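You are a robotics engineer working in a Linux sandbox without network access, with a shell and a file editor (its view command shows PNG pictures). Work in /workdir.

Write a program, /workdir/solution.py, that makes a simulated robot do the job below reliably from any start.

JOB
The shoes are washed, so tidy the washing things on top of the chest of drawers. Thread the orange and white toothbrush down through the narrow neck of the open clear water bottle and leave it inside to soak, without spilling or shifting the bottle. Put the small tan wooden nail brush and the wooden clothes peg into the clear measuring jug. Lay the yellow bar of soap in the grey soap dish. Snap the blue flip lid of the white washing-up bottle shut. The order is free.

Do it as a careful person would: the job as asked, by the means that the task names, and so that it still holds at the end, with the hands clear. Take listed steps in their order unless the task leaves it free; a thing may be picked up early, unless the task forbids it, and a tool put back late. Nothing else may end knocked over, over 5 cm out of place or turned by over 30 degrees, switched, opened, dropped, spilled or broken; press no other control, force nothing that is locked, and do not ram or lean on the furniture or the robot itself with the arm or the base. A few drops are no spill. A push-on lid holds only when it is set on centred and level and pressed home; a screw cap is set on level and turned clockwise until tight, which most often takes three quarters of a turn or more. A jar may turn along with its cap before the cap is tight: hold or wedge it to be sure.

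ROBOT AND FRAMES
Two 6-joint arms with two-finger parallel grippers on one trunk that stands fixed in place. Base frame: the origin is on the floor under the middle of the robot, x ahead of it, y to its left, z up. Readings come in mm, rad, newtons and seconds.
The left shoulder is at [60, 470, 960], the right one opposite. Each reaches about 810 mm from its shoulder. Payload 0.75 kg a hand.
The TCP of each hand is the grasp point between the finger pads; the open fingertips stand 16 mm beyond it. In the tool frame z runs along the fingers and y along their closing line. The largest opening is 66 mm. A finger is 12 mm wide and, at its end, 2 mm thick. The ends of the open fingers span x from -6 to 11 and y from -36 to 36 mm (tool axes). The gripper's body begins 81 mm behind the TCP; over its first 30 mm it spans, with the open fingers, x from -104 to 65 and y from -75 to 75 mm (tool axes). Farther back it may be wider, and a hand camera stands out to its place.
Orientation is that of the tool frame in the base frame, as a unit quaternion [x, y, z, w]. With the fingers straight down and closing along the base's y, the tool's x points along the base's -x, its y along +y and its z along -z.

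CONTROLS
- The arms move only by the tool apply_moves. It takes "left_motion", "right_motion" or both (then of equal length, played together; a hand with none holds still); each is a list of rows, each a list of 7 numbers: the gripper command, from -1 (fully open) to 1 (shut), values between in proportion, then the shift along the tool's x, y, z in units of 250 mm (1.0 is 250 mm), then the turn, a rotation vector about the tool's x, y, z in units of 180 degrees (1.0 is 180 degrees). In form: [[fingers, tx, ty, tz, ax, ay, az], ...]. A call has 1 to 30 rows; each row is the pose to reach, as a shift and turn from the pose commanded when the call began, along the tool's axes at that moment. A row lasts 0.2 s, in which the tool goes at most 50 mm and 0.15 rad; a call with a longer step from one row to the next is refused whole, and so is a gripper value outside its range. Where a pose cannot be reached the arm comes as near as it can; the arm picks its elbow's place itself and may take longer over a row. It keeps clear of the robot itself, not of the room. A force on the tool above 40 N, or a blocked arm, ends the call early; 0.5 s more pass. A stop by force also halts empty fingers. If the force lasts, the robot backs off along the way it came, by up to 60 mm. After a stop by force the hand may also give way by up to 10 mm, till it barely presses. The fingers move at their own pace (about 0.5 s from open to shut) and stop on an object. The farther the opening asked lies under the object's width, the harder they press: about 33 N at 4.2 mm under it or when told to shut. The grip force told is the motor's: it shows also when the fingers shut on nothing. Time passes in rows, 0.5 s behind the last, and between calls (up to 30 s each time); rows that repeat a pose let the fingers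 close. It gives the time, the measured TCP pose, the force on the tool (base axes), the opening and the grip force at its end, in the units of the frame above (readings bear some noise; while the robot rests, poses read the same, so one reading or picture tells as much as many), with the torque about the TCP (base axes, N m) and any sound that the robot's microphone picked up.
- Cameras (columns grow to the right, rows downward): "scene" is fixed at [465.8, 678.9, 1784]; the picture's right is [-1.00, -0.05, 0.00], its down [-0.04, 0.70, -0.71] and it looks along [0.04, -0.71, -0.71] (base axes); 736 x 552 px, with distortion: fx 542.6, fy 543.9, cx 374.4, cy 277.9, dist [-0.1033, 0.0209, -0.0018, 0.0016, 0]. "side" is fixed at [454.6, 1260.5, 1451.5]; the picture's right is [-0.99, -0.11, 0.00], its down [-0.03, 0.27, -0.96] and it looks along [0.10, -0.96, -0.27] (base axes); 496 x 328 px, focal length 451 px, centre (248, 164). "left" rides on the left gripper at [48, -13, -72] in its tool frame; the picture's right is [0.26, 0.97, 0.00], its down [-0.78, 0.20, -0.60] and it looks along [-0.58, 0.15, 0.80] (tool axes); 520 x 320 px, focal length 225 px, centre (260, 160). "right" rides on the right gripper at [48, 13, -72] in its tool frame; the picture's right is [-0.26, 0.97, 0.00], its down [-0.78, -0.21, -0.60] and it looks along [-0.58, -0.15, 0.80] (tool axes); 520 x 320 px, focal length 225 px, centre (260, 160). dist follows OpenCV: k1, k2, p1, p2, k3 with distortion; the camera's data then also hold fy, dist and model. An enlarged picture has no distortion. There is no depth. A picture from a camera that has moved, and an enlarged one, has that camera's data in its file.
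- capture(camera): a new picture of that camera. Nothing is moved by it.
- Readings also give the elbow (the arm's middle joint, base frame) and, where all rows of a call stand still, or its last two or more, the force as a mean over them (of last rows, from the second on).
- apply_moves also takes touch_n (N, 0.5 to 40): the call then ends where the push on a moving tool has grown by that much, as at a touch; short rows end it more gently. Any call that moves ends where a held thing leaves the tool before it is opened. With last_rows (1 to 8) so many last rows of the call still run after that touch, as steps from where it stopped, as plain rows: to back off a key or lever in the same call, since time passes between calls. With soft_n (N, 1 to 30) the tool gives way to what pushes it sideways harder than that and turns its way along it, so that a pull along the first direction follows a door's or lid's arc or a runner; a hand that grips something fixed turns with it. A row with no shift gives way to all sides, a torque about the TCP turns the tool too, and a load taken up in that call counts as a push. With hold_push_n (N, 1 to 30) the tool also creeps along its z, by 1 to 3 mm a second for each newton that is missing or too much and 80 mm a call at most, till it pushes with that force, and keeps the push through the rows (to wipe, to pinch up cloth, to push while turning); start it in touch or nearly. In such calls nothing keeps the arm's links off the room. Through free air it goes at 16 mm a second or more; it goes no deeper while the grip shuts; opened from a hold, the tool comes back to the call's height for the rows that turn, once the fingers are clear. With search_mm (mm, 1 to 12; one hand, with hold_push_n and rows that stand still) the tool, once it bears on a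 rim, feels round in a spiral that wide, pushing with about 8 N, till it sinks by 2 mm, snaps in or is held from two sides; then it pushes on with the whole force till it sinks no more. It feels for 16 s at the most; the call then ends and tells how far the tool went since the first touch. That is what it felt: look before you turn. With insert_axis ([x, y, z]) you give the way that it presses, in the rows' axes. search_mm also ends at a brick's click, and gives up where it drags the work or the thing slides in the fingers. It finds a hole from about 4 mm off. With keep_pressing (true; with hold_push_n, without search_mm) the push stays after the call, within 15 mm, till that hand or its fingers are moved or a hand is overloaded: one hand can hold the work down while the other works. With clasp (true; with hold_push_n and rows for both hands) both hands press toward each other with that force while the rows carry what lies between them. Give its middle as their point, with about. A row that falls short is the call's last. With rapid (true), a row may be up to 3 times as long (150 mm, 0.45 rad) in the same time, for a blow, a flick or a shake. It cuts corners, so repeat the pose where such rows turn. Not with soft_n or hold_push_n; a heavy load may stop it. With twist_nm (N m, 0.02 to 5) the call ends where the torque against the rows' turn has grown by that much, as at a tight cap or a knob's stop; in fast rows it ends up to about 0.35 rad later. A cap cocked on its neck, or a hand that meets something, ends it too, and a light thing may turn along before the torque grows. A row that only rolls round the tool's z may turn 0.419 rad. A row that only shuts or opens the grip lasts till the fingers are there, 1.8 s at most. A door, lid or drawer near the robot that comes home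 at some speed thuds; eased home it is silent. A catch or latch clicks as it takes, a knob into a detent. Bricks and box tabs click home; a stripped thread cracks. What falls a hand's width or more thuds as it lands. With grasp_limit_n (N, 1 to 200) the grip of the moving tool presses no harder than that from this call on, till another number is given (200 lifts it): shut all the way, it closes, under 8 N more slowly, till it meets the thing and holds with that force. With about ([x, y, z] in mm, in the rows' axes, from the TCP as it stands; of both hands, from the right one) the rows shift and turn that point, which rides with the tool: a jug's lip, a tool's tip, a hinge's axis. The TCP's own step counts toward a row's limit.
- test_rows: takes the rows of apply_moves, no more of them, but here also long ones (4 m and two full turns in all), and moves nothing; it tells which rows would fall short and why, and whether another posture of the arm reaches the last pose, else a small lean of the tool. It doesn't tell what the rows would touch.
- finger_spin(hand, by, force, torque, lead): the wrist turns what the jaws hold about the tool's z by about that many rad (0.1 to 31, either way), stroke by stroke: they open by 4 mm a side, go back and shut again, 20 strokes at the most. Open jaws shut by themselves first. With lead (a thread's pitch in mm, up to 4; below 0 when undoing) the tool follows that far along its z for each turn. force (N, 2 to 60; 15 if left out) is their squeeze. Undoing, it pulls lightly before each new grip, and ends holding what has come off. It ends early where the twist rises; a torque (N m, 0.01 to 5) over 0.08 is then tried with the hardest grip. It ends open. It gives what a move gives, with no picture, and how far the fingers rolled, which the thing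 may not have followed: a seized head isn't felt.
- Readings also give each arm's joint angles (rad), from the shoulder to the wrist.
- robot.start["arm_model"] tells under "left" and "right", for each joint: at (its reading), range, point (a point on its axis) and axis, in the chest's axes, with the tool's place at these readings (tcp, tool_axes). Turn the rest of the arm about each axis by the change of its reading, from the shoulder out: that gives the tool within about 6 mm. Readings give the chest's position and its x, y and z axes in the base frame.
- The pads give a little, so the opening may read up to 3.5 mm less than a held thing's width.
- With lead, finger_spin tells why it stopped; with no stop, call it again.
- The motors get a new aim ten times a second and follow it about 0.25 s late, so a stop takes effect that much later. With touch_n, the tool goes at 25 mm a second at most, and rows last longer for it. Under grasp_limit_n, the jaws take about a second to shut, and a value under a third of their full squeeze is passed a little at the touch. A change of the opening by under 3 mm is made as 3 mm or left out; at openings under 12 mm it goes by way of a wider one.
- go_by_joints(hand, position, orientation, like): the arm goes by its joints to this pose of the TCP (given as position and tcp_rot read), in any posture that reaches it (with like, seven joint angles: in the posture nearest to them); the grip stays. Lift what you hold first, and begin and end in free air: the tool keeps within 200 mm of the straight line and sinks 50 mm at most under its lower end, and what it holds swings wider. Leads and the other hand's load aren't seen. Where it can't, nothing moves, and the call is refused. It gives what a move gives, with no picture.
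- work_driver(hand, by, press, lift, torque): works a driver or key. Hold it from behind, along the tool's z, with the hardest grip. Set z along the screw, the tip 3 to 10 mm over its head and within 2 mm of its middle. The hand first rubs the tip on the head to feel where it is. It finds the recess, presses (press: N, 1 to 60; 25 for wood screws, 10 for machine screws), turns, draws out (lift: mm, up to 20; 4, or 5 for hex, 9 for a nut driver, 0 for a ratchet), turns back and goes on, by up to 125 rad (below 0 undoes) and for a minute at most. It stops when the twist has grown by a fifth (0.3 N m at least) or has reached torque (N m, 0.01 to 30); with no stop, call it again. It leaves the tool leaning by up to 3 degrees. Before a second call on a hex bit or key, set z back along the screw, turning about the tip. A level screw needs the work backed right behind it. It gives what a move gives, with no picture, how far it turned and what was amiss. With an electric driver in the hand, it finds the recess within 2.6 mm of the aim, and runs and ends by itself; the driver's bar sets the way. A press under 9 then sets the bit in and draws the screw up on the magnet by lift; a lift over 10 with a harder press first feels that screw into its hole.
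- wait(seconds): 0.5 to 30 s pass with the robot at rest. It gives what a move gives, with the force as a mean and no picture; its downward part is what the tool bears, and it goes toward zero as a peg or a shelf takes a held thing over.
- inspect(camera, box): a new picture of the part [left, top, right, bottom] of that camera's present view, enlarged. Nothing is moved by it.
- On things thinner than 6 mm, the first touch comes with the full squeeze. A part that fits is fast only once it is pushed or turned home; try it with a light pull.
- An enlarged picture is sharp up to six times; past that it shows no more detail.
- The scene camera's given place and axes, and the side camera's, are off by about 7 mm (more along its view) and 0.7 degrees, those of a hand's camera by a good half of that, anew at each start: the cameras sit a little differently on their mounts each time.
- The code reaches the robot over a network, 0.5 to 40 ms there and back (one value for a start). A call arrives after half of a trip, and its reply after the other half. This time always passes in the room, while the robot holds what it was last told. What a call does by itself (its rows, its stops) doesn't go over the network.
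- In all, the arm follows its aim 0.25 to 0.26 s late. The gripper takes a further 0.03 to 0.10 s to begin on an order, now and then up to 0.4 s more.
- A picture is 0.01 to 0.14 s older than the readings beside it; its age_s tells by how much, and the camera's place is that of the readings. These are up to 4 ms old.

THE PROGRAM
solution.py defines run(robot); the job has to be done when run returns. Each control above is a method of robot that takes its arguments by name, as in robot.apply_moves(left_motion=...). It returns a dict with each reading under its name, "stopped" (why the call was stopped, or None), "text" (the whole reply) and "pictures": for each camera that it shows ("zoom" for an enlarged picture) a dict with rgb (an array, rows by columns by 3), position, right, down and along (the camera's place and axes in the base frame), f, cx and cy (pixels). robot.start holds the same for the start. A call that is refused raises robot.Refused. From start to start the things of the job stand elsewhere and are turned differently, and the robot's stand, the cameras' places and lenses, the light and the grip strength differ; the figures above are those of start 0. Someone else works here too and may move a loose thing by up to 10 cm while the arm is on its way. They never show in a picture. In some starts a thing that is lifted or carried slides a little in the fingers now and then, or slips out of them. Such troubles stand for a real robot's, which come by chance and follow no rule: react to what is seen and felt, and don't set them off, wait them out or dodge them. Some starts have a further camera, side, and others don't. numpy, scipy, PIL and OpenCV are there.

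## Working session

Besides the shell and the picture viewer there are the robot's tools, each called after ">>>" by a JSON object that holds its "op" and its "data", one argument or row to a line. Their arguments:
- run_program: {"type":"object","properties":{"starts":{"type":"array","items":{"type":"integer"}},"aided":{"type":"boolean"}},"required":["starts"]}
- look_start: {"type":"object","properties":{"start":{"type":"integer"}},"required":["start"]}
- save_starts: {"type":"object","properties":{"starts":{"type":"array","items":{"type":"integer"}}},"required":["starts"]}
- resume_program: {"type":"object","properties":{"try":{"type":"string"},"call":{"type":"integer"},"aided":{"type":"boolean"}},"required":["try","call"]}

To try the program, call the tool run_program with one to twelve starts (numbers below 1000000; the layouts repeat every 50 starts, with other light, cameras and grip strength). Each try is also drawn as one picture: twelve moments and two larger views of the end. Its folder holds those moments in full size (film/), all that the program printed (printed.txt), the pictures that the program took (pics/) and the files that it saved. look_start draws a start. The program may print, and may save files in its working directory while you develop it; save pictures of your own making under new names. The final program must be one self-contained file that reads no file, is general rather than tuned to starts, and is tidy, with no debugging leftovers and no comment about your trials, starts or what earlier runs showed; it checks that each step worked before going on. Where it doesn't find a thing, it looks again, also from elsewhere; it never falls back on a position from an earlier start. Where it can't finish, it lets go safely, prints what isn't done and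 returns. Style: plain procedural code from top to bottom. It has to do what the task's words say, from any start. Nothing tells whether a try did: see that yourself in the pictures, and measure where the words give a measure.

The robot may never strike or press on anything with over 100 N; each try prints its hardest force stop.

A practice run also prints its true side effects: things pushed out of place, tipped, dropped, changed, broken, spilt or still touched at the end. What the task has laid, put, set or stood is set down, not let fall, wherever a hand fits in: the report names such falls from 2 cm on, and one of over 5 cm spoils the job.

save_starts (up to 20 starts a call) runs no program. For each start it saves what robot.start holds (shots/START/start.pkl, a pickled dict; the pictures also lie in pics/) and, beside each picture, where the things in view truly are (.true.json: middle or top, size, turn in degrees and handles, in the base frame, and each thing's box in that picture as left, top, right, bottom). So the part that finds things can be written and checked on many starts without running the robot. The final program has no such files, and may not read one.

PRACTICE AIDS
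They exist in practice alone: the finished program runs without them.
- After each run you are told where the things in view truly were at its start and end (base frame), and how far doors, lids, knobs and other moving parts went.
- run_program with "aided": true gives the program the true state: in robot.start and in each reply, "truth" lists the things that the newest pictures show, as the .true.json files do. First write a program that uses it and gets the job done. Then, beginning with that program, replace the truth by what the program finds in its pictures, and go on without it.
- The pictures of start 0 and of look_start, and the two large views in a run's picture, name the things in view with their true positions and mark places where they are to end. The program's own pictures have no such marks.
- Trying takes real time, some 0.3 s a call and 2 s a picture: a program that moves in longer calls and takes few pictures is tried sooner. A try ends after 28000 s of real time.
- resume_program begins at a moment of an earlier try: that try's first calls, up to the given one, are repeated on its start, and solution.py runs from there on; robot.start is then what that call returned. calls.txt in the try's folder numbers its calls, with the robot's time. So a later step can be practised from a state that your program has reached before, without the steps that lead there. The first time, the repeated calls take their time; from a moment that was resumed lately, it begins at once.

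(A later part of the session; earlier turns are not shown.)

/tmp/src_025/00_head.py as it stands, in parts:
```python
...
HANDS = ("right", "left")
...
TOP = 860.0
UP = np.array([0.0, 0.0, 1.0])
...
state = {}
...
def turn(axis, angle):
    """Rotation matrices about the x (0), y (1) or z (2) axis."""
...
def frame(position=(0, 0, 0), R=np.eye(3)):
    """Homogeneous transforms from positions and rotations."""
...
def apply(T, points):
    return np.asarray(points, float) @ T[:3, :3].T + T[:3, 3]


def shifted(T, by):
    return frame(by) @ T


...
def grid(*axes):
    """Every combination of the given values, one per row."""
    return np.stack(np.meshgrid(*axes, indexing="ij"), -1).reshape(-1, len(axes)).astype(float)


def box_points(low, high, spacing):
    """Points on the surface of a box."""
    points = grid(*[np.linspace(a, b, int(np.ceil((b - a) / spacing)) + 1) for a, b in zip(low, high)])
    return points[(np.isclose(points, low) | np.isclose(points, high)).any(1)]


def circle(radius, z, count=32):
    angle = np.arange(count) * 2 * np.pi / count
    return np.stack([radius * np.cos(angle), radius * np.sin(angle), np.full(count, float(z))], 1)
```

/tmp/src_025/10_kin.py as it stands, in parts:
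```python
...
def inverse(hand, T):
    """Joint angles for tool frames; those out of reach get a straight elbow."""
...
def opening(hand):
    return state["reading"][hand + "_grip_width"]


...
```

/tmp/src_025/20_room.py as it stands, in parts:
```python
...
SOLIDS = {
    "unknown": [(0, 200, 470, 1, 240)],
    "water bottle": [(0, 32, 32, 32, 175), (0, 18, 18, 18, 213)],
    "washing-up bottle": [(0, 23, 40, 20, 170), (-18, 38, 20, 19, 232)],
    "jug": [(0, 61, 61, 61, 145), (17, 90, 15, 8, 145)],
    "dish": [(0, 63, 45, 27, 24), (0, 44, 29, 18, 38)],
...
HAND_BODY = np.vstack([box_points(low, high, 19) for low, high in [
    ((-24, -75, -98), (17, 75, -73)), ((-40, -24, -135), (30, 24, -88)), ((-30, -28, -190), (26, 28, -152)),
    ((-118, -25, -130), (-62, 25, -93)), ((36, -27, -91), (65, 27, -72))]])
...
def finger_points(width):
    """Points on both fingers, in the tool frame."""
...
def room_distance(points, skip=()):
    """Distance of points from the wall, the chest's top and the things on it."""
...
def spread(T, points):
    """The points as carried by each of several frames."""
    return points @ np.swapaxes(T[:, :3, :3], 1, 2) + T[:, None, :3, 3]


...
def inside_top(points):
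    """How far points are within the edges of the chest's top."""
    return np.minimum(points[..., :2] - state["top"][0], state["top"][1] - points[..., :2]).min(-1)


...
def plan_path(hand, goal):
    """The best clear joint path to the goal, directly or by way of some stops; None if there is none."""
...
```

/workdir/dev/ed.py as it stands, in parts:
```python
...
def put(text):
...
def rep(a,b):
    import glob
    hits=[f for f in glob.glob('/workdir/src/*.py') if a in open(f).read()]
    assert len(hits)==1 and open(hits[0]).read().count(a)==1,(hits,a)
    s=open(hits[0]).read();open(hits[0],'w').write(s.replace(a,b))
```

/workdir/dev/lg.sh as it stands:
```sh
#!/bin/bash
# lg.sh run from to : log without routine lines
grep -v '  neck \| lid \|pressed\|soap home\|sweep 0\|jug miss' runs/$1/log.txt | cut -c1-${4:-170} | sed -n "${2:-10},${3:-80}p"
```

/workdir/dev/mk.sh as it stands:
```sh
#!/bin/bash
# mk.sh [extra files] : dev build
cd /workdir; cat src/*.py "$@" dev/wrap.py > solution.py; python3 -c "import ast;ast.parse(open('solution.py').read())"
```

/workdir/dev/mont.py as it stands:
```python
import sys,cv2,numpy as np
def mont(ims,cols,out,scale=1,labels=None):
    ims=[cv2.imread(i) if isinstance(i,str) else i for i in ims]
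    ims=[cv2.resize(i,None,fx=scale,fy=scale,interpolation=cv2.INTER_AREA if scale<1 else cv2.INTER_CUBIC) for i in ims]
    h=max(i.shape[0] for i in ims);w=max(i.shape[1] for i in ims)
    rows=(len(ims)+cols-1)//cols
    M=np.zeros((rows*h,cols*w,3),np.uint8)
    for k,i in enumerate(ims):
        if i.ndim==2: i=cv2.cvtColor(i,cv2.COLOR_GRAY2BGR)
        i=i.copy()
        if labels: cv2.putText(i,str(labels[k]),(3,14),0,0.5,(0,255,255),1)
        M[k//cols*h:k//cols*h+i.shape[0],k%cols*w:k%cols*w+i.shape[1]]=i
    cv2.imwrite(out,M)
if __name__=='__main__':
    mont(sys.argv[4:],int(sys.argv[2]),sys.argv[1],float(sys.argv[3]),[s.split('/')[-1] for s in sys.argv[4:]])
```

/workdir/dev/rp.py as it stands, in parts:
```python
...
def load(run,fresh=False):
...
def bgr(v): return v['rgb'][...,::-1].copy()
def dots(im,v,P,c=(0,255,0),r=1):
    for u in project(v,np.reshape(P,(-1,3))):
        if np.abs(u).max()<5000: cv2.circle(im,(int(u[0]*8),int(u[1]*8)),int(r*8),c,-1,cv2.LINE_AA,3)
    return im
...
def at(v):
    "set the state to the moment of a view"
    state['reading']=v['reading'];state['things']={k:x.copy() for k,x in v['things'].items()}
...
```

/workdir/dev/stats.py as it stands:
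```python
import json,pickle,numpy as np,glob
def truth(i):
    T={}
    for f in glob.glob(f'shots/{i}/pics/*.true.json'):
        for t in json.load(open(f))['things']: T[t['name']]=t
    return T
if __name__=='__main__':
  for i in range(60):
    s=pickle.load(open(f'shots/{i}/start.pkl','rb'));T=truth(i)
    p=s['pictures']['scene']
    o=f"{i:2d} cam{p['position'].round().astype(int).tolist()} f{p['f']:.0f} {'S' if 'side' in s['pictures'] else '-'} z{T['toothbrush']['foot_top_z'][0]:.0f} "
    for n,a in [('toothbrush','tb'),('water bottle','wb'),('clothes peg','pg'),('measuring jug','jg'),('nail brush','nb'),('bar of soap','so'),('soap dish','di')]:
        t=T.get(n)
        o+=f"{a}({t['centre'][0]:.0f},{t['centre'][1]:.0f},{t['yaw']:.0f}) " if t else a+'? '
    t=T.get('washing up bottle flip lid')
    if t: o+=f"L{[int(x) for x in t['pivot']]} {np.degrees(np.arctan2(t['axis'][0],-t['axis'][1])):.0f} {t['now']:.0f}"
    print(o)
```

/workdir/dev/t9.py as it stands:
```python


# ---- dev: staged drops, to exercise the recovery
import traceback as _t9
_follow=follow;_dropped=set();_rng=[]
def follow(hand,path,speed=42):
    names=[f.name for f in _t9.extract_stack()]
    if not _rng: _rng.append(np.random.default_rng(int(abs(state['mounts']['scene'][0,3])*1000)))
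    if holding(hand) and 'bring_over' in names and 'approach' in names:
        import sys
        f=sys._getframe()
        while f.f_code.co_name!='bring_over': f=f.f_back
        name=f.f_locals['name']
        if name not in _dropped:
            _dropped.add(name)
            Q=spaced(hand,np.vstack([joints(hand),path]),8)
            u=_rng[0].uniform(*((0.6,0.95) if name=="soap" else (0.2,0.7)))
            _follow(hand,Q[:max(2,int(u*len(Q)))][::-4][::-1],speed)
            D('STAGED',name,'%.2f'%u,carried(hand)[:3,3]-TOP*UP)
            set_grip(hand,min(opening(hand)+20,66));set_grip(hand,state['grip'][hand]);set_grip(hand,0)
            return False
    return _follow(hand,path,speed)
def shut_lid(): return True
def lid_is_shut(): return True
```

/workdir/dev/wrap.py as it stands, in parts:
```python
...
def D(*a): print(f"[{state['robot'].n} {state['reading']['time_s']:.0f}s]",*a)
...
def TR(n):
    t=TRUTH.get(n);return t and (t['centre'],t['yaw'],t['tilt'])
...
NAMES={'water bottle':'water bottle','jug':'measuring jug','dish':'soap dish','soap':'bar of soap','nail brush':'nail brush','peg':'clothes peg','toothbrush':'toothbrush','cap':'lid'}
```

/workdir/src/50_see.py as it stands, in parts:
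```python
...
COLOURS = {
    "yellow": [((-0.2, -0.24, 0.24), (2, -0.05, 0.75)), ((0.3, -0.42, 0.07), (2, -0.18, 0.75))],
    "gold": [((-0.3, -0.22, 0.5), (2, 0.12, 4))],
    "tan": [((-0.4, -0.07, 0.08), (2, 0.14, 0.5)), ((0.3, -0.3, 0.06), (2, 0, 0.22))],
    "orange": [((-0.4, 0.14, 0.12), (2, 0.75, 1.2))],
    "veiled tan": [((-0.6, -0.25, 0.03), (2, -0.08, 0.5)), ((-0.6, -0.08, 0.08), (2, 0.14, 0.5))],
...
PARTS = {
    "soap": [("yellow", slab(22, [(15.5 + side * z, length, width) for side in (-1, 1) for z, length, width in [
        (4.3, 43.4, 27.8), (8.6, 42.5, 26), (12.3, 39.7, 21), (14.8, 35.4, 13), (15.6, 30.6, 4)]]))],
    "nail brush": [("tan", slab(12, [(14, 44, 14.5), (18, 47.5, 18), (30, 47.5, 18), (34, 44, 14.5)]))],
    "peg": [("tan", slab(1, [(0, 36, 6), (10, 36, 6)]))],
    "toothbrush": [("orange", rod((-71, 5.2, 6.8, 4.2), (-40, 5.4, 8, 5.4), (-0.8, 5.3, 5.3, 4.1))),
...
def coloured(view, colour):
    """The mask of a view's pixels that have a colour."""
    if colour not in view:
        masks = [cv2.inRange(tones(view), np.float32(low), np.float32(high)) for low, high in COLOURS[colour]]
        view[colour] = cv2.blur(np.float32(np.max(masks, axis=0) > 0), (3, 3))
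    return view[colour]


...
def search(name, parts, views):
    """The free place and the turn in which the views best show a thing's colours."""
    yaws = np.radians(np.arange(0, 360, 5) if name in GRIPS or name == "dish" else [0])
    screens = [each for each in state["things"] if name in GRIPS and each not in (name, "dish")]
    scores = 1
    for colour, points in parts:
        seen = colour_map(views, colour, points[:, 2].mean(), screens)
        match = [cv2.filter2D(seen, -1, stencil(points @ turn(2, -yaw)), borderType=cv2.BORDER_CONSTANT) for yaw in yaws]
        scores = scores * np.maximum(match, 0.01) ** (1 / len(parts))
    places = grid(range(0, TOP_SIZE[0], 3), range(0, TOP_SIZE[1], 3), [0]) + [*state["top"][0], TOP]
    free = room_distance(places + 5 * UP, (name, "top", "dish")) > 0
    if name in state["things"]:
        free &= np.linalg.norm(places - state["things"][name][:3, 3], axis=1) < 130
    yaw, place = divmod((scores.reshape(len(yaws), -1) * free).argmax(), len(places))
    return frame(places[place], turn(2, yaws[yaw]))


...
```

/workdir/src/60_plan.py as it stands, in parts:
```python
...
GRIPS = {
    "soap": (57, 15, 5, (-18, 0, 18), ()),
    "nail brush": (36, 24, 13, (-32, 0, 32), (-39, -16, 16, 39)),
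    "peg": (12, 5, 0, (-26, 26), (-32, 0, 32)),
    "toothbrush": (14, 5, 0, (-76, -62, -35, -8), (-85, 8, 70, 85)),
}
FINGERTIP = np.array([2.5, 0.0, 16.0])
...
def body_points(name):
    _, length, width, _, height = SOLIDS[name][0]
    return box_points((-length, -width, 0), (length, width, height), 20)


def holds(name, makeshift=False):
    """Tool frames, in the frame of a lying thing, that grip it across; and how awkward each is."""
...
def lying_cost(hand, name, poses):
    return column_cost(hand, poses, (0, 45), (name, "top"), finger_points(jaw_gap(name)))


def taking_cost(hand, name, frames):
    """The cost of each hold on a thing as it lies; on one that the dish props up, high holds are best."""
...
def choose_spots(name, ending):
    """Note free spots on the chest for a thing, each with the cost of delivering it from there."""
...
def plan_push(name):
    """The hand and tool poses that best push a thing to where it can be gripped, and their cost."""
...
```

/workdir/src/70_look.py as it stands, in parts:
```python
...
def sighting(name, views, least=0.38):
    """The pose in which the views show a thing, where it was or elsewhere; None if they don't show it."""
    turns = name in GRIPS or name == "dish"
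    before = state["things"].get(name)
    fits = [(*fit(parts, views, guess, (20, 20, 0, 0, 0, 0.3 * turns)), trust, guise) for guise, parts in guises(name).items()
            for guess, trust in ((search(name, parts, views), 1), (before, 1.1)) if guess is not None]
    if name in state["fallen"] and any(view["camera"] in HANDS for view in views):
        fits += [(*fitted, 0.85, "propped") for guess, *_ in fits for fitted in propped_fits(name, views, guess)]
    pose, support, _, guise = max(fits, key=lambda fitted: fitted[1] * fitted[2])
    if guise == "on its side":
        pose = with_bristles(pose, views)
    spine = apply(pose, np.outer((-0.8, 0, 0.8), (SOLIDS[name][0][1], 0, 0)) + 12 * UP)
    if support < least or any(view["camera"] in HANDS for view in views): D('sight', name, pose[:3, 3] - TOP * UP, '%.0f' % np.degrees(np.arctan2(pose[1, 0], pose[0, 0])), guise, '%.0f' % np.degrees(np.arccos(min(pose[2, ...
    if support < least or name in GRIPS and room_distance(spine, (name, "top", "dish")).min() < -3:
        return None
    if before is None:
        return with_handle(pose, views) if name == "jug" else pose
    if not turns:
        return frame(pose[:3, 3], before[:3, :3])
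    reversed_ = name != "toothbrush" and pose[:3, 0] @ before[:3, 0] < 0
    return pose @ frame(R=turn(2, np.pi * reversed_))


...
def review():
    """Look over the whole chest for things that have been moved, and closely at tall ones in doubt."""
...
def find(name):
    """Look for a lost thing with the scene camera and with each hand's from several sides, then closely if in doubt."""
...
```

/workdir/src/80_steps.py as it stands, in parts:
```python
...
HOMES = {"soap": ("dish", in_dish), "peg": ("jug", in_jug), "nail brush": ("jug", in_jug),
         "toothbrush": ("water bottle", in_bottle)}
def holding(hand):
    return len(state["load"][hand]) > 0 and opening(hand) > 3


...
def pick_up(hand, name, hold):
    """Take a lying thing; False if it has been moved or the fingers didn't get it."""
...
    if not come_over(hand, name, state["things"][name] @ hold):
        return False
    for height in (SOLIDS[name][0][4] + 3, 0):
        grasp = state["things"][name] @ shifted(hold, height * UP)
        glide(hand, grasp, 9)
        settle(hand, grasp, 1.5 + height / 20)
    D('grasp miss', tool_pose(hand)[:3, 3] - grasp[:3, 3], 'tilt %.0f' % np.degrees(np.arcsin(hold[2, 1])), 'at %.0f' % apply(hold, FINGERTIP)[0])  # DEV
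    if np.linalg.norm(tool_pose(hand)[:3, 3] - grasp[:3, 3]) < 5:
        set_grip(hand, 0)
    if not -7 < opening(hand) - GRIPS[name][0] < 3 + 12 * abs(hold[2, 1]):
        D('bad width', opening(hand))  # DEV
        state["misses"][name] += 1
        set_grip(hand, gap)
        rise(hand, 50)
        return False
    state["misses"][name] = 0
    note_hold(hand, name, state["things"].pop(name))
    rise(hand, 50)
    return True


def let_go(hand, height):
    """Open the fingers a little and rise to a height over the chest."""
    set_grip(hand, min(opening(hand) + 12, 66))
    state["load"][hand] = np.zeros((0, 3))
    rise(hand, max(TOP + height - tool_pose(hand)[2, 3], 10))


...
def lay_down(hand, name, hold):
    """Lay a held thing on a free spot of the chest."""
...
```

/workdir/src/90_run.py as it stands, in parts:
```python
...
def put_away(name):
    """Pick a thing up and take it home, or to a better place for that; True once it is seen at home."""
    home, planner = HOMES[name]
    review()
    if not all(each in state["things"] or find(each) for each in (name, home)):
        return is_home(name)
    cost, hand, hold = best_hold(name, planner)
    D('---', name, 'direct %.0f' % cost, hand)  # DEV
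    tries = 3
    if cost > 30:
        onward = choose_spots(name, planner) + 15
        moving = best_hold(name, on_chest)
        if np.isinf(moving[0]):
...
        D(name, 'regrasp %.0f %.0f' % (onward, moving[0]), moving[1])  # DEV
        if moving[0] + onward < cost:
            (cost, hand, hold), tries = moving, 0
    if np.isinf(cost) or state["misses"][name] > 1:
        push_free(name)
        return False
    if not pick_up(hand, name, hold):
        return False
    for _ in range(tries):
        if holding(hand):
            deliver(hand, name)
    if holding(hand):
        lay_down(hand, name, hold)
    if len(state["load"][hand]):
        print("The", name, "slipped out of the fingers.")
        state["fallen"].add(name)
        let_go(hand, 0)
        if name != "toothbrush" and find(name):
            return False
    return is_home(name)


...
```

```bash
cd /workdir; dev/lg.sh 026_start42 10 400 170 | grep -A40 'STAGED tooth' | head -60; grep stop runs/026_start42/log.txt | cut -c1-150
```

```text
[398 882s] STAGED toothbrush 0.58 [ 619.3 -154.1  210.7]
   # 399 apply_moves {'heard': 'thud'}
The toothbrush slipped out of the fingers.
[406 897s] filling water bottle 0.0 0.4
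[411 906s] sight water bottle [ 716.5 -215.1    0. ] 0 plain 0 support 1.38 3
[414 906s] filling water bottle 0.0 3.0
[438 968s] sight toothbrush [ 672.3 -218.9    0. ] 113 plain 0 support 3.84 8
[438 968s] --- toothbrush direct inf None
[438 968s] toothbrush regrasp 24 inf None
[438 968s] push toothbrush inf None None ([670.0, -224.0, 868.0], 112.0, 0)
[442 968s] --- toothbrush direct inf None
[442 968s] toothbrush regrasp 24 inf None
[442 968s] push toothbrush inf None None ([670.0, -224.0, 868.0], 112.0, 0)
[446 968s] moved nail brush [624.3  71.3] [611.5  63.4]
[446 968s] --- toothbrush direct inf None
[446 968s] toothbrush regrasp 24 inf None
[446 968s] push toothbrush inf None None ([670.0, -224.0, 868.0], 112.0, 0)
[452 968s] filling jug 7.1 1.0
[456 968s] sight jug [714.5 150.2   0. ] -85 plain 0 support 0.38 4
[460 1004s] sight jug [715.3 150.    0. ] -85 plain 0 support 0.74 2
[460 1004s] --- nail brush direct inf None
[460 1004s] nail brush regrasp 71 7 right
[467 1024s] sight nail brush [625.2  71.3   0. ] 57 on its back 0 support 1.27 3
The nail brush isn't where it was seen before.
[474 1043s] --- nail brush direct inf None
[474 1043s] nail brush regrasp 71 16 right
[481 1065s] sight nail brush [624.2  71.6   0. ] 57 on its back 0 support 1.06 3
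[487 1077s] grasp miss [ 1.4 -0.2  2.7] tilt -7 at -26
[489 1079s] lay down nail brush [455.1  19.2 891.2] 1.4210854715202004e-14
[502 1104s] --- nail brush direct 58 left
[502 1104s] nail brush regrasp 73 0 left
[508 1129s] sight nail brush [455.9  57.    0. ] 92 on its back 0 support 2.06 3
[510 1136s] grasp miss [-0.6  0.8 -0.3] tilt 0 at 30
[512 1138s] bring nail brush cost 79 [ 707.2  153.9 1032.5]
[516 1148s] sight jug [714.9 149.9   0. ] -85 plain 0 support 0.82 2
[519 1148s] hold nail brush [-0.7 -0.   1. ] [-179.2   -0.2    1.1] support 1.77 3 w 34.8
[519 1148s] bring nail brush cost 74 [ 706.8  153.8 1032.5]
[521 1148s] sight jug [714.3 149.9   0. ] -85 plain 0 support 0.86 2
[524 1148s] hold nail brush [-0.4  0.  -0.5] [-0.1  0.5 -0.1] support 1.69 3 w 34.8
[525 1150s] stop left stopped in row 4 (left hand): the force on the tool passed its limit at 40  q3 0.63
[528 1153s] stop left stopped in row 4 (left hand): the force on the tool passed its limit at 40  q3 0.66
[525 1150s] stop left stopped in row 4 (left hand): the force on the tool passed its limit at 40  q3 0.63
[528 1153s] stop left stopped in row 4 (left hand): the force on the tool passed its limit at 40  q3 0.66
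[531 1156s] stop left stopped in row 3 (left hand): the force on the tool passed its limit at 40  q3 0.68
```

```bash
cd /workdir; cat > /tmp/a.py <<'E'
import sys;sys.path.insert(0,'dev')
from rp import *
ims=[]
for run,n in (('026_start44',377),('026_start48',None),('020_start230',None)):
    V=load(run);v=V[-1];at(v)
    im=bgr(v);m=coloured(v,'veiled orange')
    P=apply(state['things']['water bottle'],np.vstack([circle(27,100),circle(27,185)]))
    im2=im.copy();im2[m>.5]=(255,0,255);dots(im2,v,P)
    ims+=[im,im2]
mont([ims[i] for i in (0,2,4,1,3,5)],3,'v/a.png',0.55)
E
python3 /tmp/a.py
```

```text
(no output)
```

View /workdir/v/a.png

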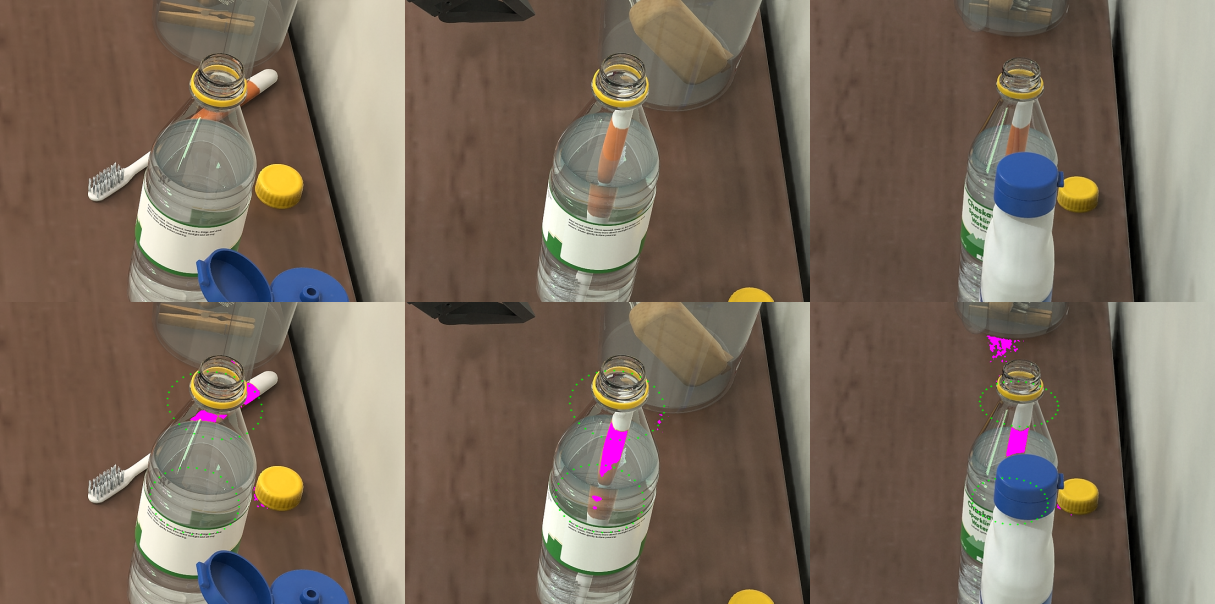

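```bash
cd /workdir; cat > /tmp/e.py <<'E'
import sys;sys.path.insert(0,'dev')
from ed import *
rep('if name != "toothbrush" and find(name):','if find(name):')
E
python3 /tmp/e.py; cat > /tmp/a.py <<'E'
import sys;sys.path.insert(0,'dev')
from rp import *
import rp
def twisted(hold, angle):
    pinch = (hold @ [2.5, 0, 11, 1])[..., :3] * [1, 0, 0]
    return frame(pinch, turn(2, angle)) @ frame(-pinch) @ hold
def ok(name,fr): 
    return min(taking_cost(h,name,fr).min() for h in HANDS) if len(fr) else np.inf
def skewok(name):
    fr=holds(name,True)[0];P=state['things'][name];w=GRIPS[name][0];out=[]
    for yaw in np.radians([-15,15,-30,30,-45,45]):
        if w+14*abs(np.sin(yaw))>58*np.cos(yaw): continue
        tw=twisted(fr,yaw);free=room_distance(spread(P@tw@np.linalg.inv(fr),body_points(name)),(name,'top')).min(1)>-4
        if np.isfinite(ok(name,tw[free])): return round(np.degrees(yaw))
if sys.argv[1]=='real':
    for run in ('020_start220','020_start227','020_start230','026_start48','026_start41','026_start44'):
        V=load(run);state['fallen']=set(GRIPS)
        k=[i for i in range(len(V)-3) if all(V[j]['camera']=='scene' and V[j]['by']==V[i]['by'] for j in range(i,i+4))]
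        W=[v for v in V[-16:] if 'scene_tiles' in str(v['by'])] or V[k[-1]-2:k[-1]+4];at(W[-1]);print(run,len(W))
        for n in ('peg','nail brush','toothbrush'): sighting(n,W,9)
    for run,name,P in (('026_start42','toothbrush',(672,-219,113)),('026_start44','toothbrush',(644,96,-141)),('025_start49','toothbrush',(642,-67,-13)),('025_start48','peg',(628.7,-11.3,139)),('025_start35','nail brush',(688.5,184.8,86))):
        V=load(run);at(V[-1]);state['things'][name]=frame((P[0],P[1],TOP),turn(2,np.radians(P[2])))
        print(run,name,ok(name,holds(name)[0]),ok(name,holds(name,True)[0]),skewok(name))
else:
  rp.D=lambda *a:None
  rng=np.random.default_rng(int(sys.argv[1]))
  from collections import Counter
  C=Counter()
  for run in sys.argv[2:]:
    V=load(run);v=[v for v in V if len(v['things'])>=9][0]
    for name in ('peg','nail brush','toothbrush'):
        n=0
        while n<9:
            at(v);th=state['things']
            for k in GRIPS: th.pop(k)
            home=th[HOMES[name][0]][:3,3]
            P=frame(home+np.r_[rng.normal(0,70,2)-[50,0],0],turn(2,rng.uniform(0,6.3)))
            pts=apply(P,body_points(name))
            if room_distance(pts,('top',)).min()<0 or inside_top(pts).min()<0: continue
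            n+=1;th[name]=P
            if np.isfinite(ok(name,holds(name)[0])): C['plain']+=1
            elif np.isfinite(ok(name,holds(name,True)[0])): C[name+' makeshift']+=1
            else:
                p=plan_push(name)[0]
                C[name+(' push' if p<85 else ' skew %s'%skewok(name))]+=1
  print(sorted(C.items()))
E
python3 /tmp/a.py 1 020_start220 020_start222 020_start223 020_start224 020_start225 020_start227 020_start228 020_start229 020_start230 020_start231 020_start232 020_start234 >/tmp/o1 & python3 /tmp/a.py real; wait; cat /tmp/o1
```

```text
020_start220 6
sight peg [693.4 -29.8   0. ] 55 plain 0 support 0.04 6
sight nail brush [687.9 -14.4   0. ] 130 on its bristles 0 support 0.02 6
sight toothbrush [ 522.7 -394.6    0. ] -0 plain 0 support 0.44 6
020_start227 4
sight peg [ 563. -264.    0.] 50 plain 0 support 0.00 4
sight nail brush [ 533. -246.    0.] 10 on its bristles 0 support 0.00 4
sight toothbrush [ 572.8 -299.3    0. ] -1 plain 0 support 0.26 4
020_start230 2
sight peg [ 686.2 -172.4    0. ] 40 plain 0 support 0.04 2
sight nail brush [ 676.1 -156.1    0. ] 53 on its back 0 support 0.10 2
sight toothbrush [ 331.1 -432.6    0. ] -17 plain 0 support 0.10 2
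026_start48 6
sight peg [692.3 -67.9   0. ] 40 plain 0 support 0.02 6
sight nail brush [682.9 -83.    0. ] 45 on its side 0 support 0.02 6
sight toothbrush [ 441.9 -339.1    0. ] -29 plain 0 support 0.17 6
026_start41 9
sight peg [ 535.6 -194.3    0. ] 27 plain 0 support 0.12 9
sight nail brush [ 555.6 -203.2    0. ] 160 on its back 0 support 0.06 9
sight toothbrush [640.6 300.7   0. ] 2 plain 0 support 0.40 9
026_start44 8
sight peg [688.5  29.3   0. ] 61 plain 0 support 0.44 8
sight nail brush [679.8  16.6   0. ] 68 on its side 0 support 0.17 8
sight toothbrush [440.1  -7.1   0. ] 90 plain 0 support 0.77 8
026_start42 toothbrush inf inf -30
026_start44 toothbrush inf 15.492274959241447 -15
025_start49 toothbrush inf inf 15
025_start48 peg inf inf None
025_start35 nail brush inf inf None
[('nail brush makeshift', 6), ('nail brush skew 15', 1), ('nail brush skew None', 6), ('peg makeshift', 1), ('peg push', 3), ('peg skew -30', 3), ('peg skew -45', 2), ('peg skew None', 8), ('plain', 282), ('toothbrush makeshift', 7), ('toothbrush push', 3), ('toothbrush skew -45', 1), ('toothbrush skew 15', 1)]
```

```bash
cd /workdir; cat > /tmp/e.py <<'E'
import sys;sys.path.insert(0,'dev')
from ed import *
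put('''
def jaw_gap(name, askew=False):
    return min(GRIPS[name][0] + 18 + 12 * askew, 66)


def body_points(name):
    _, length, width, _, height = SOLIDS[name][0]
    return box_points((-length, -width, 0), (length, width, height), 20)


def twisted(hold, angle):
    """A hold turned about the upright through the place that it pinches."""
    pinch = (hold @ [2.5, 0, 11, 1])[..., :3] * [1, 0, 0]
    return frame(pinch, turn(2, angle)) @ frame(-pinch) @ hold


def skew(hold):
    """The angle by which the closing fingers will turn a thing until it lies square to them."""
    return np.arctan(-hold[..., 0, 1] / hold[..., 1, 1])


def squared(hold):
    return twisted(hold, -skew(hold))


def holds(name, makeshift=False):
    """Tool frames, in the frame of a lying thing, that grip it across; and how awkward each is."""
    width, height, tips, places, more_places = GRIPS[name]
    places, tilts = (places + more_places, range(-28, 29, 7)) if makeshift else (places, range(-14, 15, 7))
    along, pitch, tilt, flip = grid(places, range(-50, 51, 10), tilts, (0, np.pi)).T
    R = turn(0, np.radians(tilt)) @ turn(1, np.pi - np.radians(pitch)) @ turn(2, flip)
    corner = 5 * np.abs(R[:, 2, 0]) + (width / 2 + 1) * np.abs(R[:, 2, 1])
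    slight = np.abs(tilt) < 15
    depth = np.minimum((height - np.where(slight, tips, 6) - corner) / -R[:, 2, 2], 12)
    pinch = np.c_[np.full_like(depth, 2.5), 0 * depth, 16 - depth]
    frames = frame(np.c_[along, 0 * along, np.full_like(along, height)], R) @ frame(-pinch)
    possible = (spread(frames, HAND_BODY)[..., 2].min(1) > 9) & (slight | (depth > 7))
    awkward = (tilt / 3.5) ** 2 + (pitch / 25) ** 2 + (name == "soap") * np.abs(along) / 4
    return frames[possible], awkward[possible]


def skewed_holds(name):
    """Holds that meet a lying thing askew, where it has room to turn square; and how awkward each is."""
    frames, awkward = holds(name, makeshift=True)
    yaws = np.repeat(np.radians([-45, -30, -15, 15, 30, 45]), len(frames))
    square = np.tile(frames, (6, 1, 1))
    askew = twisted(square, yaws)
    turned = spread(state["things"][name] @ askew @ np.linalg.inv(square), body_points(name))
    possible = room_distance(turned, (name, "top")).min(1) > -4
    possible &= GRIPS[name][0] + 14 * np.abs(np.sin(yaws)) < 58 * np.cos(yaws)
    return askew[possible], (np.tile(awkward, 6) + (5 * yaws) ** 2)[possible]


def best_hold(name, ending, frames, awkward):
    """The hand and the one of the holds that best serve both taking a thing and delivering it, and their cost."""
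    best = np.inf, None, None
    if len(frames) == 0:
        return best
    options = [(cost, hand, index) for hand in HANDS for index, cost in enumerate(awkward + taking_cost(hand, name, frames))]
    for cost, hand, index in sorted(options):
        if cost < best[0]:
            total = cost + ending(hand, name, squared(frames[index]))[1]
            best = min(best, (total, hand, frames[index]), key=lambda option: option[0])
    return best


def any_hold(name):
    """The best hand and hold for moving a thing to a free spot, if need be a makeshift or skewed one, and their cost."""
    for frames, awkward in (holds(name), holds(name, makeshift=True), skewed_holds(name)):
        best = best_hold(name, on_chest, frames, awkward)
        if np.isfinite(best[0]):
            break
    return best
''')
rep('finger_points(jaw_gap(name))\n    if np.allclose','finger_points(jaw_gap(name, abs(skew(frames[0])) > 0.1))\n    if np.allclose')
rep('gap = state["grip"][hand] = jaw_gap(name)','gap = state["grip"][hand] = jaw_gap(name, abs(skew(hold)) > 0.1)')
rep(""", 'tilt %.0f' %""",""", 'skew %.0f' % np.degrees(skew(hold)), 'tilt %.0f' %""")
rep('< 3 + 12 * abs(hold[2, 1]):','< 3 + 12 * abs(hold[2, 1]) + 20 * abs(skew(hold)):')
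rep('state["things"].pop(name))','state["things"].pop(name) @ hold @ np.linalg.inv(squared(hold)))')
rep('''        moving = best_hold(name, on_chest)
        if np.isinf(moving[0]):
            moving = best_hold(name, on_chest, makeshift=True)
''','''        moving = any_hold(name)
''')
rep('best_hold(name, planner)','best_hold(name, planner, *holds(name))')
rep('        lay_down(hand, name, hold)','        lay_down(hand, name, squared(hold))')
rep('''    """The free place and the turn in which the views best show a thing's colours."""''','''    """The free place and the turn in which the views best show a thing's colours; None if they hardly show."""''')
rep('''    yaw, place = divmod((scores.reshape(len(yaws), -1) * free).argmax(), len(places))
    return frame(places[place], turn(2, yaws[yaw]))''','''    scores = scores.reshape(len(yaws), -1) * free
    yaw, place = divmod(scores.argmax(), len(places))
    state["score"] = scores.max()  # DEV
    return frame(places[place], turn(2, yaws[yaw])) if name not in GRIPS or scores.max() > 0.22 else None''')
rep('''    pose, support, _, guise = max(fits''','''    if not fits:
        return None
    pose, support, _, guise = max(fits''')
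E
python3 /tmp/e.py; cat > /tmp/a.py <<'E'
import sys;sys.path.insert(0,'dev')
from rp import *
import rp;rp.D=lambda *a:None
S={n:[] for n in GRIPS};A={n:[] for n in GRIPS}
for run in sorted(glob.glob('runs/02[056]_*'))[int(sys.argv[1])::2]:
    V=load(run);groups=[];g=[]
    for v in V:
        if 'scene_tiles' in str(v['by']) and (not g or v['n']==g[-1]['n']+1 and not np.allclose(v['K'],g[0]['K'])): g.append(v)
        else:
            if g: groups.append(g)
            g=[v] if 'scene_tiles' in str(v['by']) else []
    for g in groups[1:14:2]:
        at(g[-1])
        for n in GRIPS:
            search(n,PARTS[n],g);(S if n in state['things'] else A)[n].append(state['score'])
        for v in g:
            for k in list(v):
                if k in COLOURS or k=='tones': del v[k]
np.set_printoptions(precision=2)
for n in GRIPS: print(n,len(S[n]),np.sort(S[n])[:9],'absent',np.sort(A[n])[::-1][:12])
if sys.argv[1]=='0':
    for run,name,P in (('026_start42','toothbrush',(672,-219,113)),('025_start49','toothbrush',(642,-67,-13)),('025_start48','peg',(628.7,-11.3,139))):
        V=load(run);at(V[-1]);state['things'][name]=frame((P[0],P[1],TOP),turn(2,np.radians(P[2])))
        t=time.time();choose_spots(name,HOMES[name][1]);c,h,hold=any_hold(name);print(run,c,h,time.time()-t)
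        if h:
            print(np.degrees(skew(hold)),apply(hold,FINGERTIP),plan_path(h,inverse(h,shifted(state['things'][name]@hold,45*UP))) is not None)
E
python3 /tmp/a.py 0 >/tmp/o1 2>&1 & python3 /tmp/a.py 1; wait; cat /tmp/o1
```

```text
soap 31 [0.8  0.82 0.88 0.92 0.92 0.92 0.92 0.92 0.92] absent [0.97 0.97 0.97 0.97 0.97 0.97 0.96 0.96 0.96 0.96 0.96 0.96]
nail brush 59 [0.61 0.63 0.66 0.66 0.66 0.67 0.67 0.67 0.67] absent [0.94 0.74 0.08 0.08 0.08 0.07 0.06 0.05 0.05 0.04 0.04 0.04]
peg 38 [0.4  0.4  0.4  0.61 0.66 0.67 0.68 0.68 0.72] absent [0.91 0.75 0.73 0.73 0.62 0.62 0.54 0.4  0.31 0.29 0.19 0.18]
toothbrush 67 [0.16 0.16 0.16 0.59 0.61 0.61 0.61 0.61 0.61] absent [0.77 0.72 0.63 0.59 0.58 0.15 0.14 0.12 0.07 0.06 0.05]
soap 22 [0.82 0.88 0.89 0.89 0.92 0.92 0.93 0.93 0.94] absent [0.98 0.98 0.98 0.98 0.98 0.98 0.98 0.98 0.97 0.97 0.97 0.97]
nail brush 58 [0.67 0.67 0.67 0.68 0.68 0.68 0.68 0.72 0.76] absent [0.88 0.8  0.69 0.55 0.53 0.5  0.06 0.05 0.05 0.05 0.04 0.03]
peg 41 [0.67 0.68 0.72 0.74 0.74 0.75 0.75 0.75 0.76] absent [0.89 0.83 0.82 0.78 0.77 0.69 0.54 0.42 0.32 0.21 0.17 0.17]
toothbrush 68 [0.59 0.59 0.59 0.59 0.59 0.6  0.62 0.63 0.63] absent [0.87 0.79 0.08 0.07 0.07 0.05]
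026_start42 41.51606048683243 right 0.5779843330383301
-44.999999999999986 [84.54 -1.88  4.36] True
025_start49 22.115741167123346 right 0.9875123500823975
45.0 [8.56 2.27 3.21] True
025_start48 inf None 1.9541542530059814
```

```bash
cd /workdir; cat > dev/t10.py <<'E'
# ---- dev: force one skewed regrasp of each thing first
_forced=set()
_put_away=put_away
def put_away(name):
    if name not in _forced and name!='soap':
        _forced.add(name);review()
        r=np.random.default_rng(int(abs(state['mounts']['scene'][0,3])*1000)+len(name))
        f,a=skewed_holds(name);p=r.choice(GRIPS[name][3]+GRIPS[name][4]);t=r.choice([15,30] if name=='nail brush' else [30,45])
        k=(np.abs(np.abs(np.degrees(skew(f)))-t)<2)&(np.abs((f@[2.5,0,12,1])[:,0]-p)<5)
        choose_spots(name,HOMES[name][1]);cost,hand,hold=best_hold(name,on_chest,f[k],a[k])
        D('FORCED',name,p,t,cost,hand)
        if hand and pick_up(hand,name,hold):
            D('picked',holding(hand),opening(hand))
            if holding(hand): lay_down(hand,name,squared(hold))
            if len(state['load'][hand]):
                D('SLIPPED');state['fallen'].add(name);let_go(hand,0)
            D('laid',state['things'].get(name,np.eye(4))[:2,3]);review();D('true',TR(NAMES[name]))
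    return _put_away(name)
E
dev/mk.sh dev/t9.py dev/t10.py
```

```text
(no output)
```

>>> {"op": "run_program", "data": {
  "starts": [42,44,37,47,40,33],
  "aided": true
}}

```text
start 42: the program ran to its end; ended at 1251 s after 527 calls; force stops 1, the hardest at 40 N; side effects: none; picture: runs/027_start42/film.png
truly, at the start (base frame, mm): toothbrush middle [560.0, -100.0, 868.0], turned 128.0 degrees; water bottle middle [714.0, -220.0, 966.0], turned 28.0 degrees; clothes peg middle [560.0, 207.0, 865.0], turned -123.0 degrees; measuring jug middle [716.0, 131.0, 932.0], turned -83.0 degrees; nail brush middle [480.0, 122.0, 877.0], turned 5.0 degrees; washing up bottle flip lid middle [650.0, -350.0, 1074.0], turned to 150.0 degrees (shut 0.0, open 150.0); bar of soap middle [548.0, -228.0, 875.0], turned -179.0 degrees; soap dish middle [536.0, -390.0, 872.0], turned -59.0 degrees
truly, at the end (base frame, mm): toothbrush middle [707.0, -117.0, 868.0], turned -115.0 degrees; water bottle middle [714.0, -220.0, 966.0], turned 28.0 degrees; clothes peg middle [707.0, 153.0, 869.0], turned -9.0 degrees; measuring jug middle [715.0, 132.0, 932.0], turned -83.0 degrees; nail brush middle [697.0, 144.0, 907.0], turned 114.0 degrees; washing up bottle flip lid middle [650.0, -350.0, 1074.0], turned to 150.0 degrees (shut 0.0, open 150.0); bar of soap middle [573.0, -314.0, 875.0], turned 141.0 degrees; soap dish middle [534.0, -393.0, 872.0], turned -57.0 degrees
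truly, parts that move: washing up bottle flip lid turns from 0 (shut) to 150 (open) degrees: 150 at the start, 150 to 150 on the way, 150 at the end; light switch rocker turns from -7 (shut) to 7 (open) degrees: 7 at the start, 7 to 7 on the way, 7 at the end; top chest drawer slides from 0 (shut) to 313 (open) mm: 0 at the start, 0 to 0 on the way, 0 at the end; second chest drawer slides from 0 (shut) to 313 (open) mm: 0 at the start, 0 to 0 on the way, 0 at the end
Not done: soap, toothbrush
 real 2386s cpu 531s

start 44: the program ran to its end; ended at 1090 s after 515 calls; force stops 0; side effects: none; picture: runs/027_start44/film.png
truly, at the start (base frame, mm): toothbrush middle [508.0, 161.0, 868.0], turned 103.0 degrees; water bottle middle [618.0, -45.0, 966.0], turned 93.0 degrees; clothes peg middle [390.0, 379.0, 865.0], turned -151.0 degrees; measuring jug middle [681.0, 196.0, 932.0], turned -95.0 degrees; nail brush middle [358.0, 143.0, 877.0], turned 3.0 degrees; washing up bottle flip lid middle [600.0, -200.0, 1074.0], turned to 150.0 degrees (shut 0.0, open 150.0); bar of soap middle [349.0, -23.0, 875.0], turned 74.0 degrees; soap dish middle [444.0, -242.0, 872.0], turned 114.0 degrees
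truly, at the end (base frame, mm): toothbrush middle [615.0, -44.0, 959.0], turned 176.0 degrees; water bottle middle [618.0, -45.0, 966.0], turned 93.0 degrees; clothes peg middle [693.0, 209.0, 869.0], turned 162.0 degrees; measuring jug middle [683.0, 195.0, 932.0], turned -99.0 degrees; nail brush middle [687.0, 288.0, 877.0], turned -163.0 degrees; washing up bottle flip lid middle [600.0, -200.0, 1074.0], turned to 150.0 degrees (shut 0.0, open 150.0); bar of soap middle [442.0, -242.0, 884.0], turned 113.0 degrees; soap dish middle [442.0, -243.0, 872.0], turned 115.0 degrees
truly, parts that move: washing up bottle flip lid turns from 0 (shut) to 150 (open) degrees: 150 at the start, 150 to 150 on the way, 150 at the end; light switch rocker turns from -7 (shut) to 7 (open) degrees: 7 at the start, 7 to 7 on the way, 7 at the end; top chest drawer slides from 0 (shut) to 313 (open) mm: 0 at the start, 0 to 0 on the way, 0 at the end; second chest drawer slides from 0 (shut) to 313 (open) mm: 0 at the start, 0 to 0 on the way, 0 at the end
Not done: nail brush
 real 1950s cpu 376s

start 37: the program ran to its end; ended at 1237 s after 712 calls; force stops 0; side effects: none; picture: runs/027_start37/film.png
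truly, at the start (base frame, mm): toothbrush middle [559.0, 4.0, 868.0], turned -176.0 degrees; water bottle middle [561.0, -154.0, 966.0], turned 100.0 degrees; clothes peg middle [504.0, 240.0, 865.0], turned -135.0 degrees; measuring jug middle [652.0, 195.0, 932.0], turned 161.0 degrees; nail brush middle [388.0, 124.0, 877.0], turned -103.0 degrees; washing up bottle flip lid middle [600.0, -300.0, 1074.0], turned to 150.0 degrees (shut 0.0, open 150.0); bar of soap middle [358.0, -92.0, 875.0], turned 81.0 degrees; soap dish middle [535.0, -332.0, 872.0], turned -2.0 degrees; washing up bottle middle [640.0, -300.0, 963.0], turned 90.0 degrees; light switch rocker middle [736.0, -480.0, 1243.0], turned to 7.0 degrees (shut -7.0, open 7.0)
truly, at the end (base frame, mm): toothbrush middle [557.0, -148.0, 959.0], turned 119.0 degrees; water bottle middle [561.0, -154.0, 966.0], turned 100.0 degrees; clothes peg middle [668.0, 181.0, 870.0], turned 158.0 degrees; measuring jug middle [655.0, 195.0, 932.0], turned 163.0 degrees; nail brush middle [718.0, 43.0, 877.0], turned -84.0 degrees; washing up bottle flip lid middle [600.0, -300.0, 1074.0], turned to 150.0 degrees (shut 0.0, open 150.0); bar of soap middle [536.0, -332.0, 884.0], turned 178.0 degrees; soap dish middle [535.0, -332.0, 872.0], turned -2.0 degrees
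truly, parts that move: washing up bottle flip lid turns from 0 (shut) to 150 (open) degrees: 150 at the start, 150 to 150 on the way, 150 at the end; light switch rocker turns from -7 (shut) to 7 (open) degrees: 7 at the start, 7 to 7 on the way, 7 at the end; top chest drawer slides from 0 (shut) to 313 (open) mm: 0 at the start, 0 to 0 on the way, 0 at the end; second chest drawer slides from 0 (shut) to 313 (open) mm: 0 at the start, 0 to 0 on the way, 0 at the end; inner door turns from 0 (shut) to 100 (open) degrees: 0 at the start, 0 to 0 on the way, 0 at the end
Not done: nail brush
 real 2347s cpu 423s

start 47: the program ran to its end; ended at 867 s after 472 calls; force stops 0; side effects: none; picture: runs/027_start47/film.png
truly, at the start (base frame, mm): toothbrush middle [385.0, -96.0, 868.0], turned -7.0 degrees; water bottle middle [631.0, -195.0, 966.0], turned -1.0 degrees; clothes peg middle [462.0, 209.0, 865.0], turned -119.0 degrees; measuring jug middle [587.0, 188.0, 932.0], turned 72.0 degrees; nail brush middle [345.0, 147.0, 877.0], turned 78.0 degrees; washing up bottle flip lid middle [600.0, -300.0, 1074.0], turned to 150.0 degrees (shut 0.0, open 150.0); bar of soap middle [489.0, -171.0, 875.0], turned -22.0 degrees; soap dish middle [467.0, -312.0, 872.0], turned -177.0 degrees; washing up bottle middle [640.0, -300.0, 963.0], turned 90.0 degrees; light switch rocker middle [736.0, -480.0, 1243.0], turned to 7.0 degrees (shut -7.0, open 7.0)
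truly, at the end (base frame, mm): toothbrush middle [628.0, -195.0, 959.0], turned 177.0 degrees; water bottle middle [631.0, -195.0, 966.0], turned -1.0 degrees; clothes peg middle [590.0, 180.0, 869.0], turned 88.0 degrees; measuring jug middle [588.0, 187.0, 932.0], turned 73.0 degrees; nail brush middle [583.0, 178.0, 892.0], turned -179.0 degrees; washing up bottle flip lid middle [600.0, -300.0, 1074.0], turned to 150.0 degrees (shut 0.0, open 150.0); bar of soap middle [462.0, -323.0, 897.0], turned 4.0 degrees; soap dish middle [469.0, -323.0, 872.0], turned -175.0 degrees
truly, parts that move: washing up bottle flip lid turns from 0 (shut) to 150 (open) degrees: 150 at the start, 150 to 150 on the way, 150 at the end; light switch rocker turns from -7 (shut) to 7 (open) degrees: 7 at the start, 7 to 7 on the way, 7 at the end; top chest drawer slides from 0 (shut) to 313 (open) mm: 0 at the start, 0 to 0 on the way, 0 at the end; second chest drawer slides from 0 (shut) to 313 (open) mm: 0 at the start, 0 to 0 on the way, 0 at the end
All done.
 real 1463s cpu 220s

start 40: the program ran to its end; ended at 1465 s after 749 calls; force stops 0; side effects: none; picture: runs/027_start40/film.png
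truly, at the start (base frame, mm): toothbrush middle [480.0, 73.0, 868.0], turned -90.0 degrees; water bottle middle [686.0, -139.0, 966.0], turned 106.0 degrees; clothes peg middle [508.0, 286.0, 865.0], turned 180.0 degrees; measuring jug middle [607.0, 69.0, 932.0], turned 91.0 degrees; nail brush middle [406.0, 23.0, 877.0], turned 82.0 degrees; washing up bottle flip lid middle [600.0, -300.0, 1074.0], turned to 150.0 degrees (shut 0.0, open 150.0); bar of soap middle [430.0, -168.0, 875.0], turned -86.0 degrees; soap dish middle [393.0, -339.0, 872.0], turned 43.0 degrees; washing up bottle middle [640.0, -300.0, 963.0], turned 90.0 degrees; light switch rocker middle [736.0, -480.0, 1243.0], turned to 7.0 degrees (shut -7.0, open 7.0)
truly, at the end (base frame, mm): toothbrush middle [690.0, -143.0, 959.0], turned -38.0 degrees; water bottle middle [686.0, -139.0, 966.0], turned 106.0 degrees; clothes peg middle [600.0, 32.0, 870.0], turned 164.0 degrees; measuring jug middle [608.0, 69.0, 932.0], turned 91.0 degrees; nail brush middle [624.0, 62.0, 909.0], turned -177.0 degrees; washing up bottle flip lid middle [600.0, -300.0, 1074.0], turned to 150.0 degrees (shut 0.0, open 150.0); bar of soap middle [391.0, -342.0, 884.0], turned -138.0 degrees; soap dish middle [393.0, -339.0, 872.0], turned 42.0 degrees
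truly, parts that move: washing up bottle flip lid turns from 0 (shut) to 150 (open) degrees: 150 at the start, 150 to 150 on the way, 150 at the end; light switch rocker turns from -7 (shut) to 7 (open) degrees: 7 at the start, 7 to 7 on the way, 7 at the end; top chest drawer slides from 0 (shut) to 313 (open) mm: 0 at the start, 0 to 0 on the way, 0 at the end; second chest drawer slides from 0 (shut) to 313 (open) mm: 0 at the start, 0 to 0 on the way, 0 at the end
All done.
 real 2569s cpu 382s

start 33: the program ran to its end; ended at 926 s after 470 calls; force stops 0; side effects: none; picture: runs/027_start33/film.png
truly, at the start (base frame, mm): toothbrush middle [376.0, 167.0, 868.0], turned 144.0 degrees; water bottle middle [575.0, 6.0, 966.0], turned -135.0 degrees; clothes peg middle [399.0, 322.0, 865.0], turned -129.0 degrees; measuring jug middle [643.0, 239.0, 932.0], turned -172.0 degrees; nail brush middle [393.0, 56.0, 877.0], turned -2.0 degrees; washing up bottle flip lid middle [600.0, -200.0, 1074.0], turned to 150.0 degrees (shut 0.0, open 150.0); bar of soap middle [421.0, -58.0, 875.0], turned 147.0 degrees; soap dish middle [476.0, -226.0, 872.0], turned 61.0 degrees
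truly, at the end (base frame, mm): toothbrush middle [571.0, 7.0, 959.0], turned 157.0 degrees; water bottle middle [576.0, 5.0, 966.0], turned -135.0 degrees; clothes peg middle [665.0, 242.0, 869.0], turned 151.0 degrees; measuring jug middle [642.0, 239.0, 932.0], turned -172.0 degrees; nail brush middle [650.0, 235.0, 916.0], turned 176.0 degrees; washing up bottle flip lid middle [600.0, -200.0, 1074.0], turned to 150.0 degrees (shut 0.0, open 150.0); bar of soap middle [477.0, -224.0, 884.0], turned 61.0 degrees; soap dish middle [480.0, -225.0, 872.0], turned 62.0 degrees
truly, parts that move: washing up bottle flip lid turns from 0 (shut) to 150 (open) degrees: 150 at the start, 150 to 150 on the way, 150 at the end; light switch rocker turns from -7 (shut) to 7 (open) degrees: 7 at the start, 7 to 7 on the way, 7 at the end; top chest drawer slides from 0 (shut) to 313 (open) mm: 0 at the start, 0 to 0 on the way, 0 at the end; second chest drawer slides from 0 (shut) to 313 (open) mm: 0 at the start, 0 to 0 on the way, 0 at the end
All done.
 real 1582s cpu 254s
```

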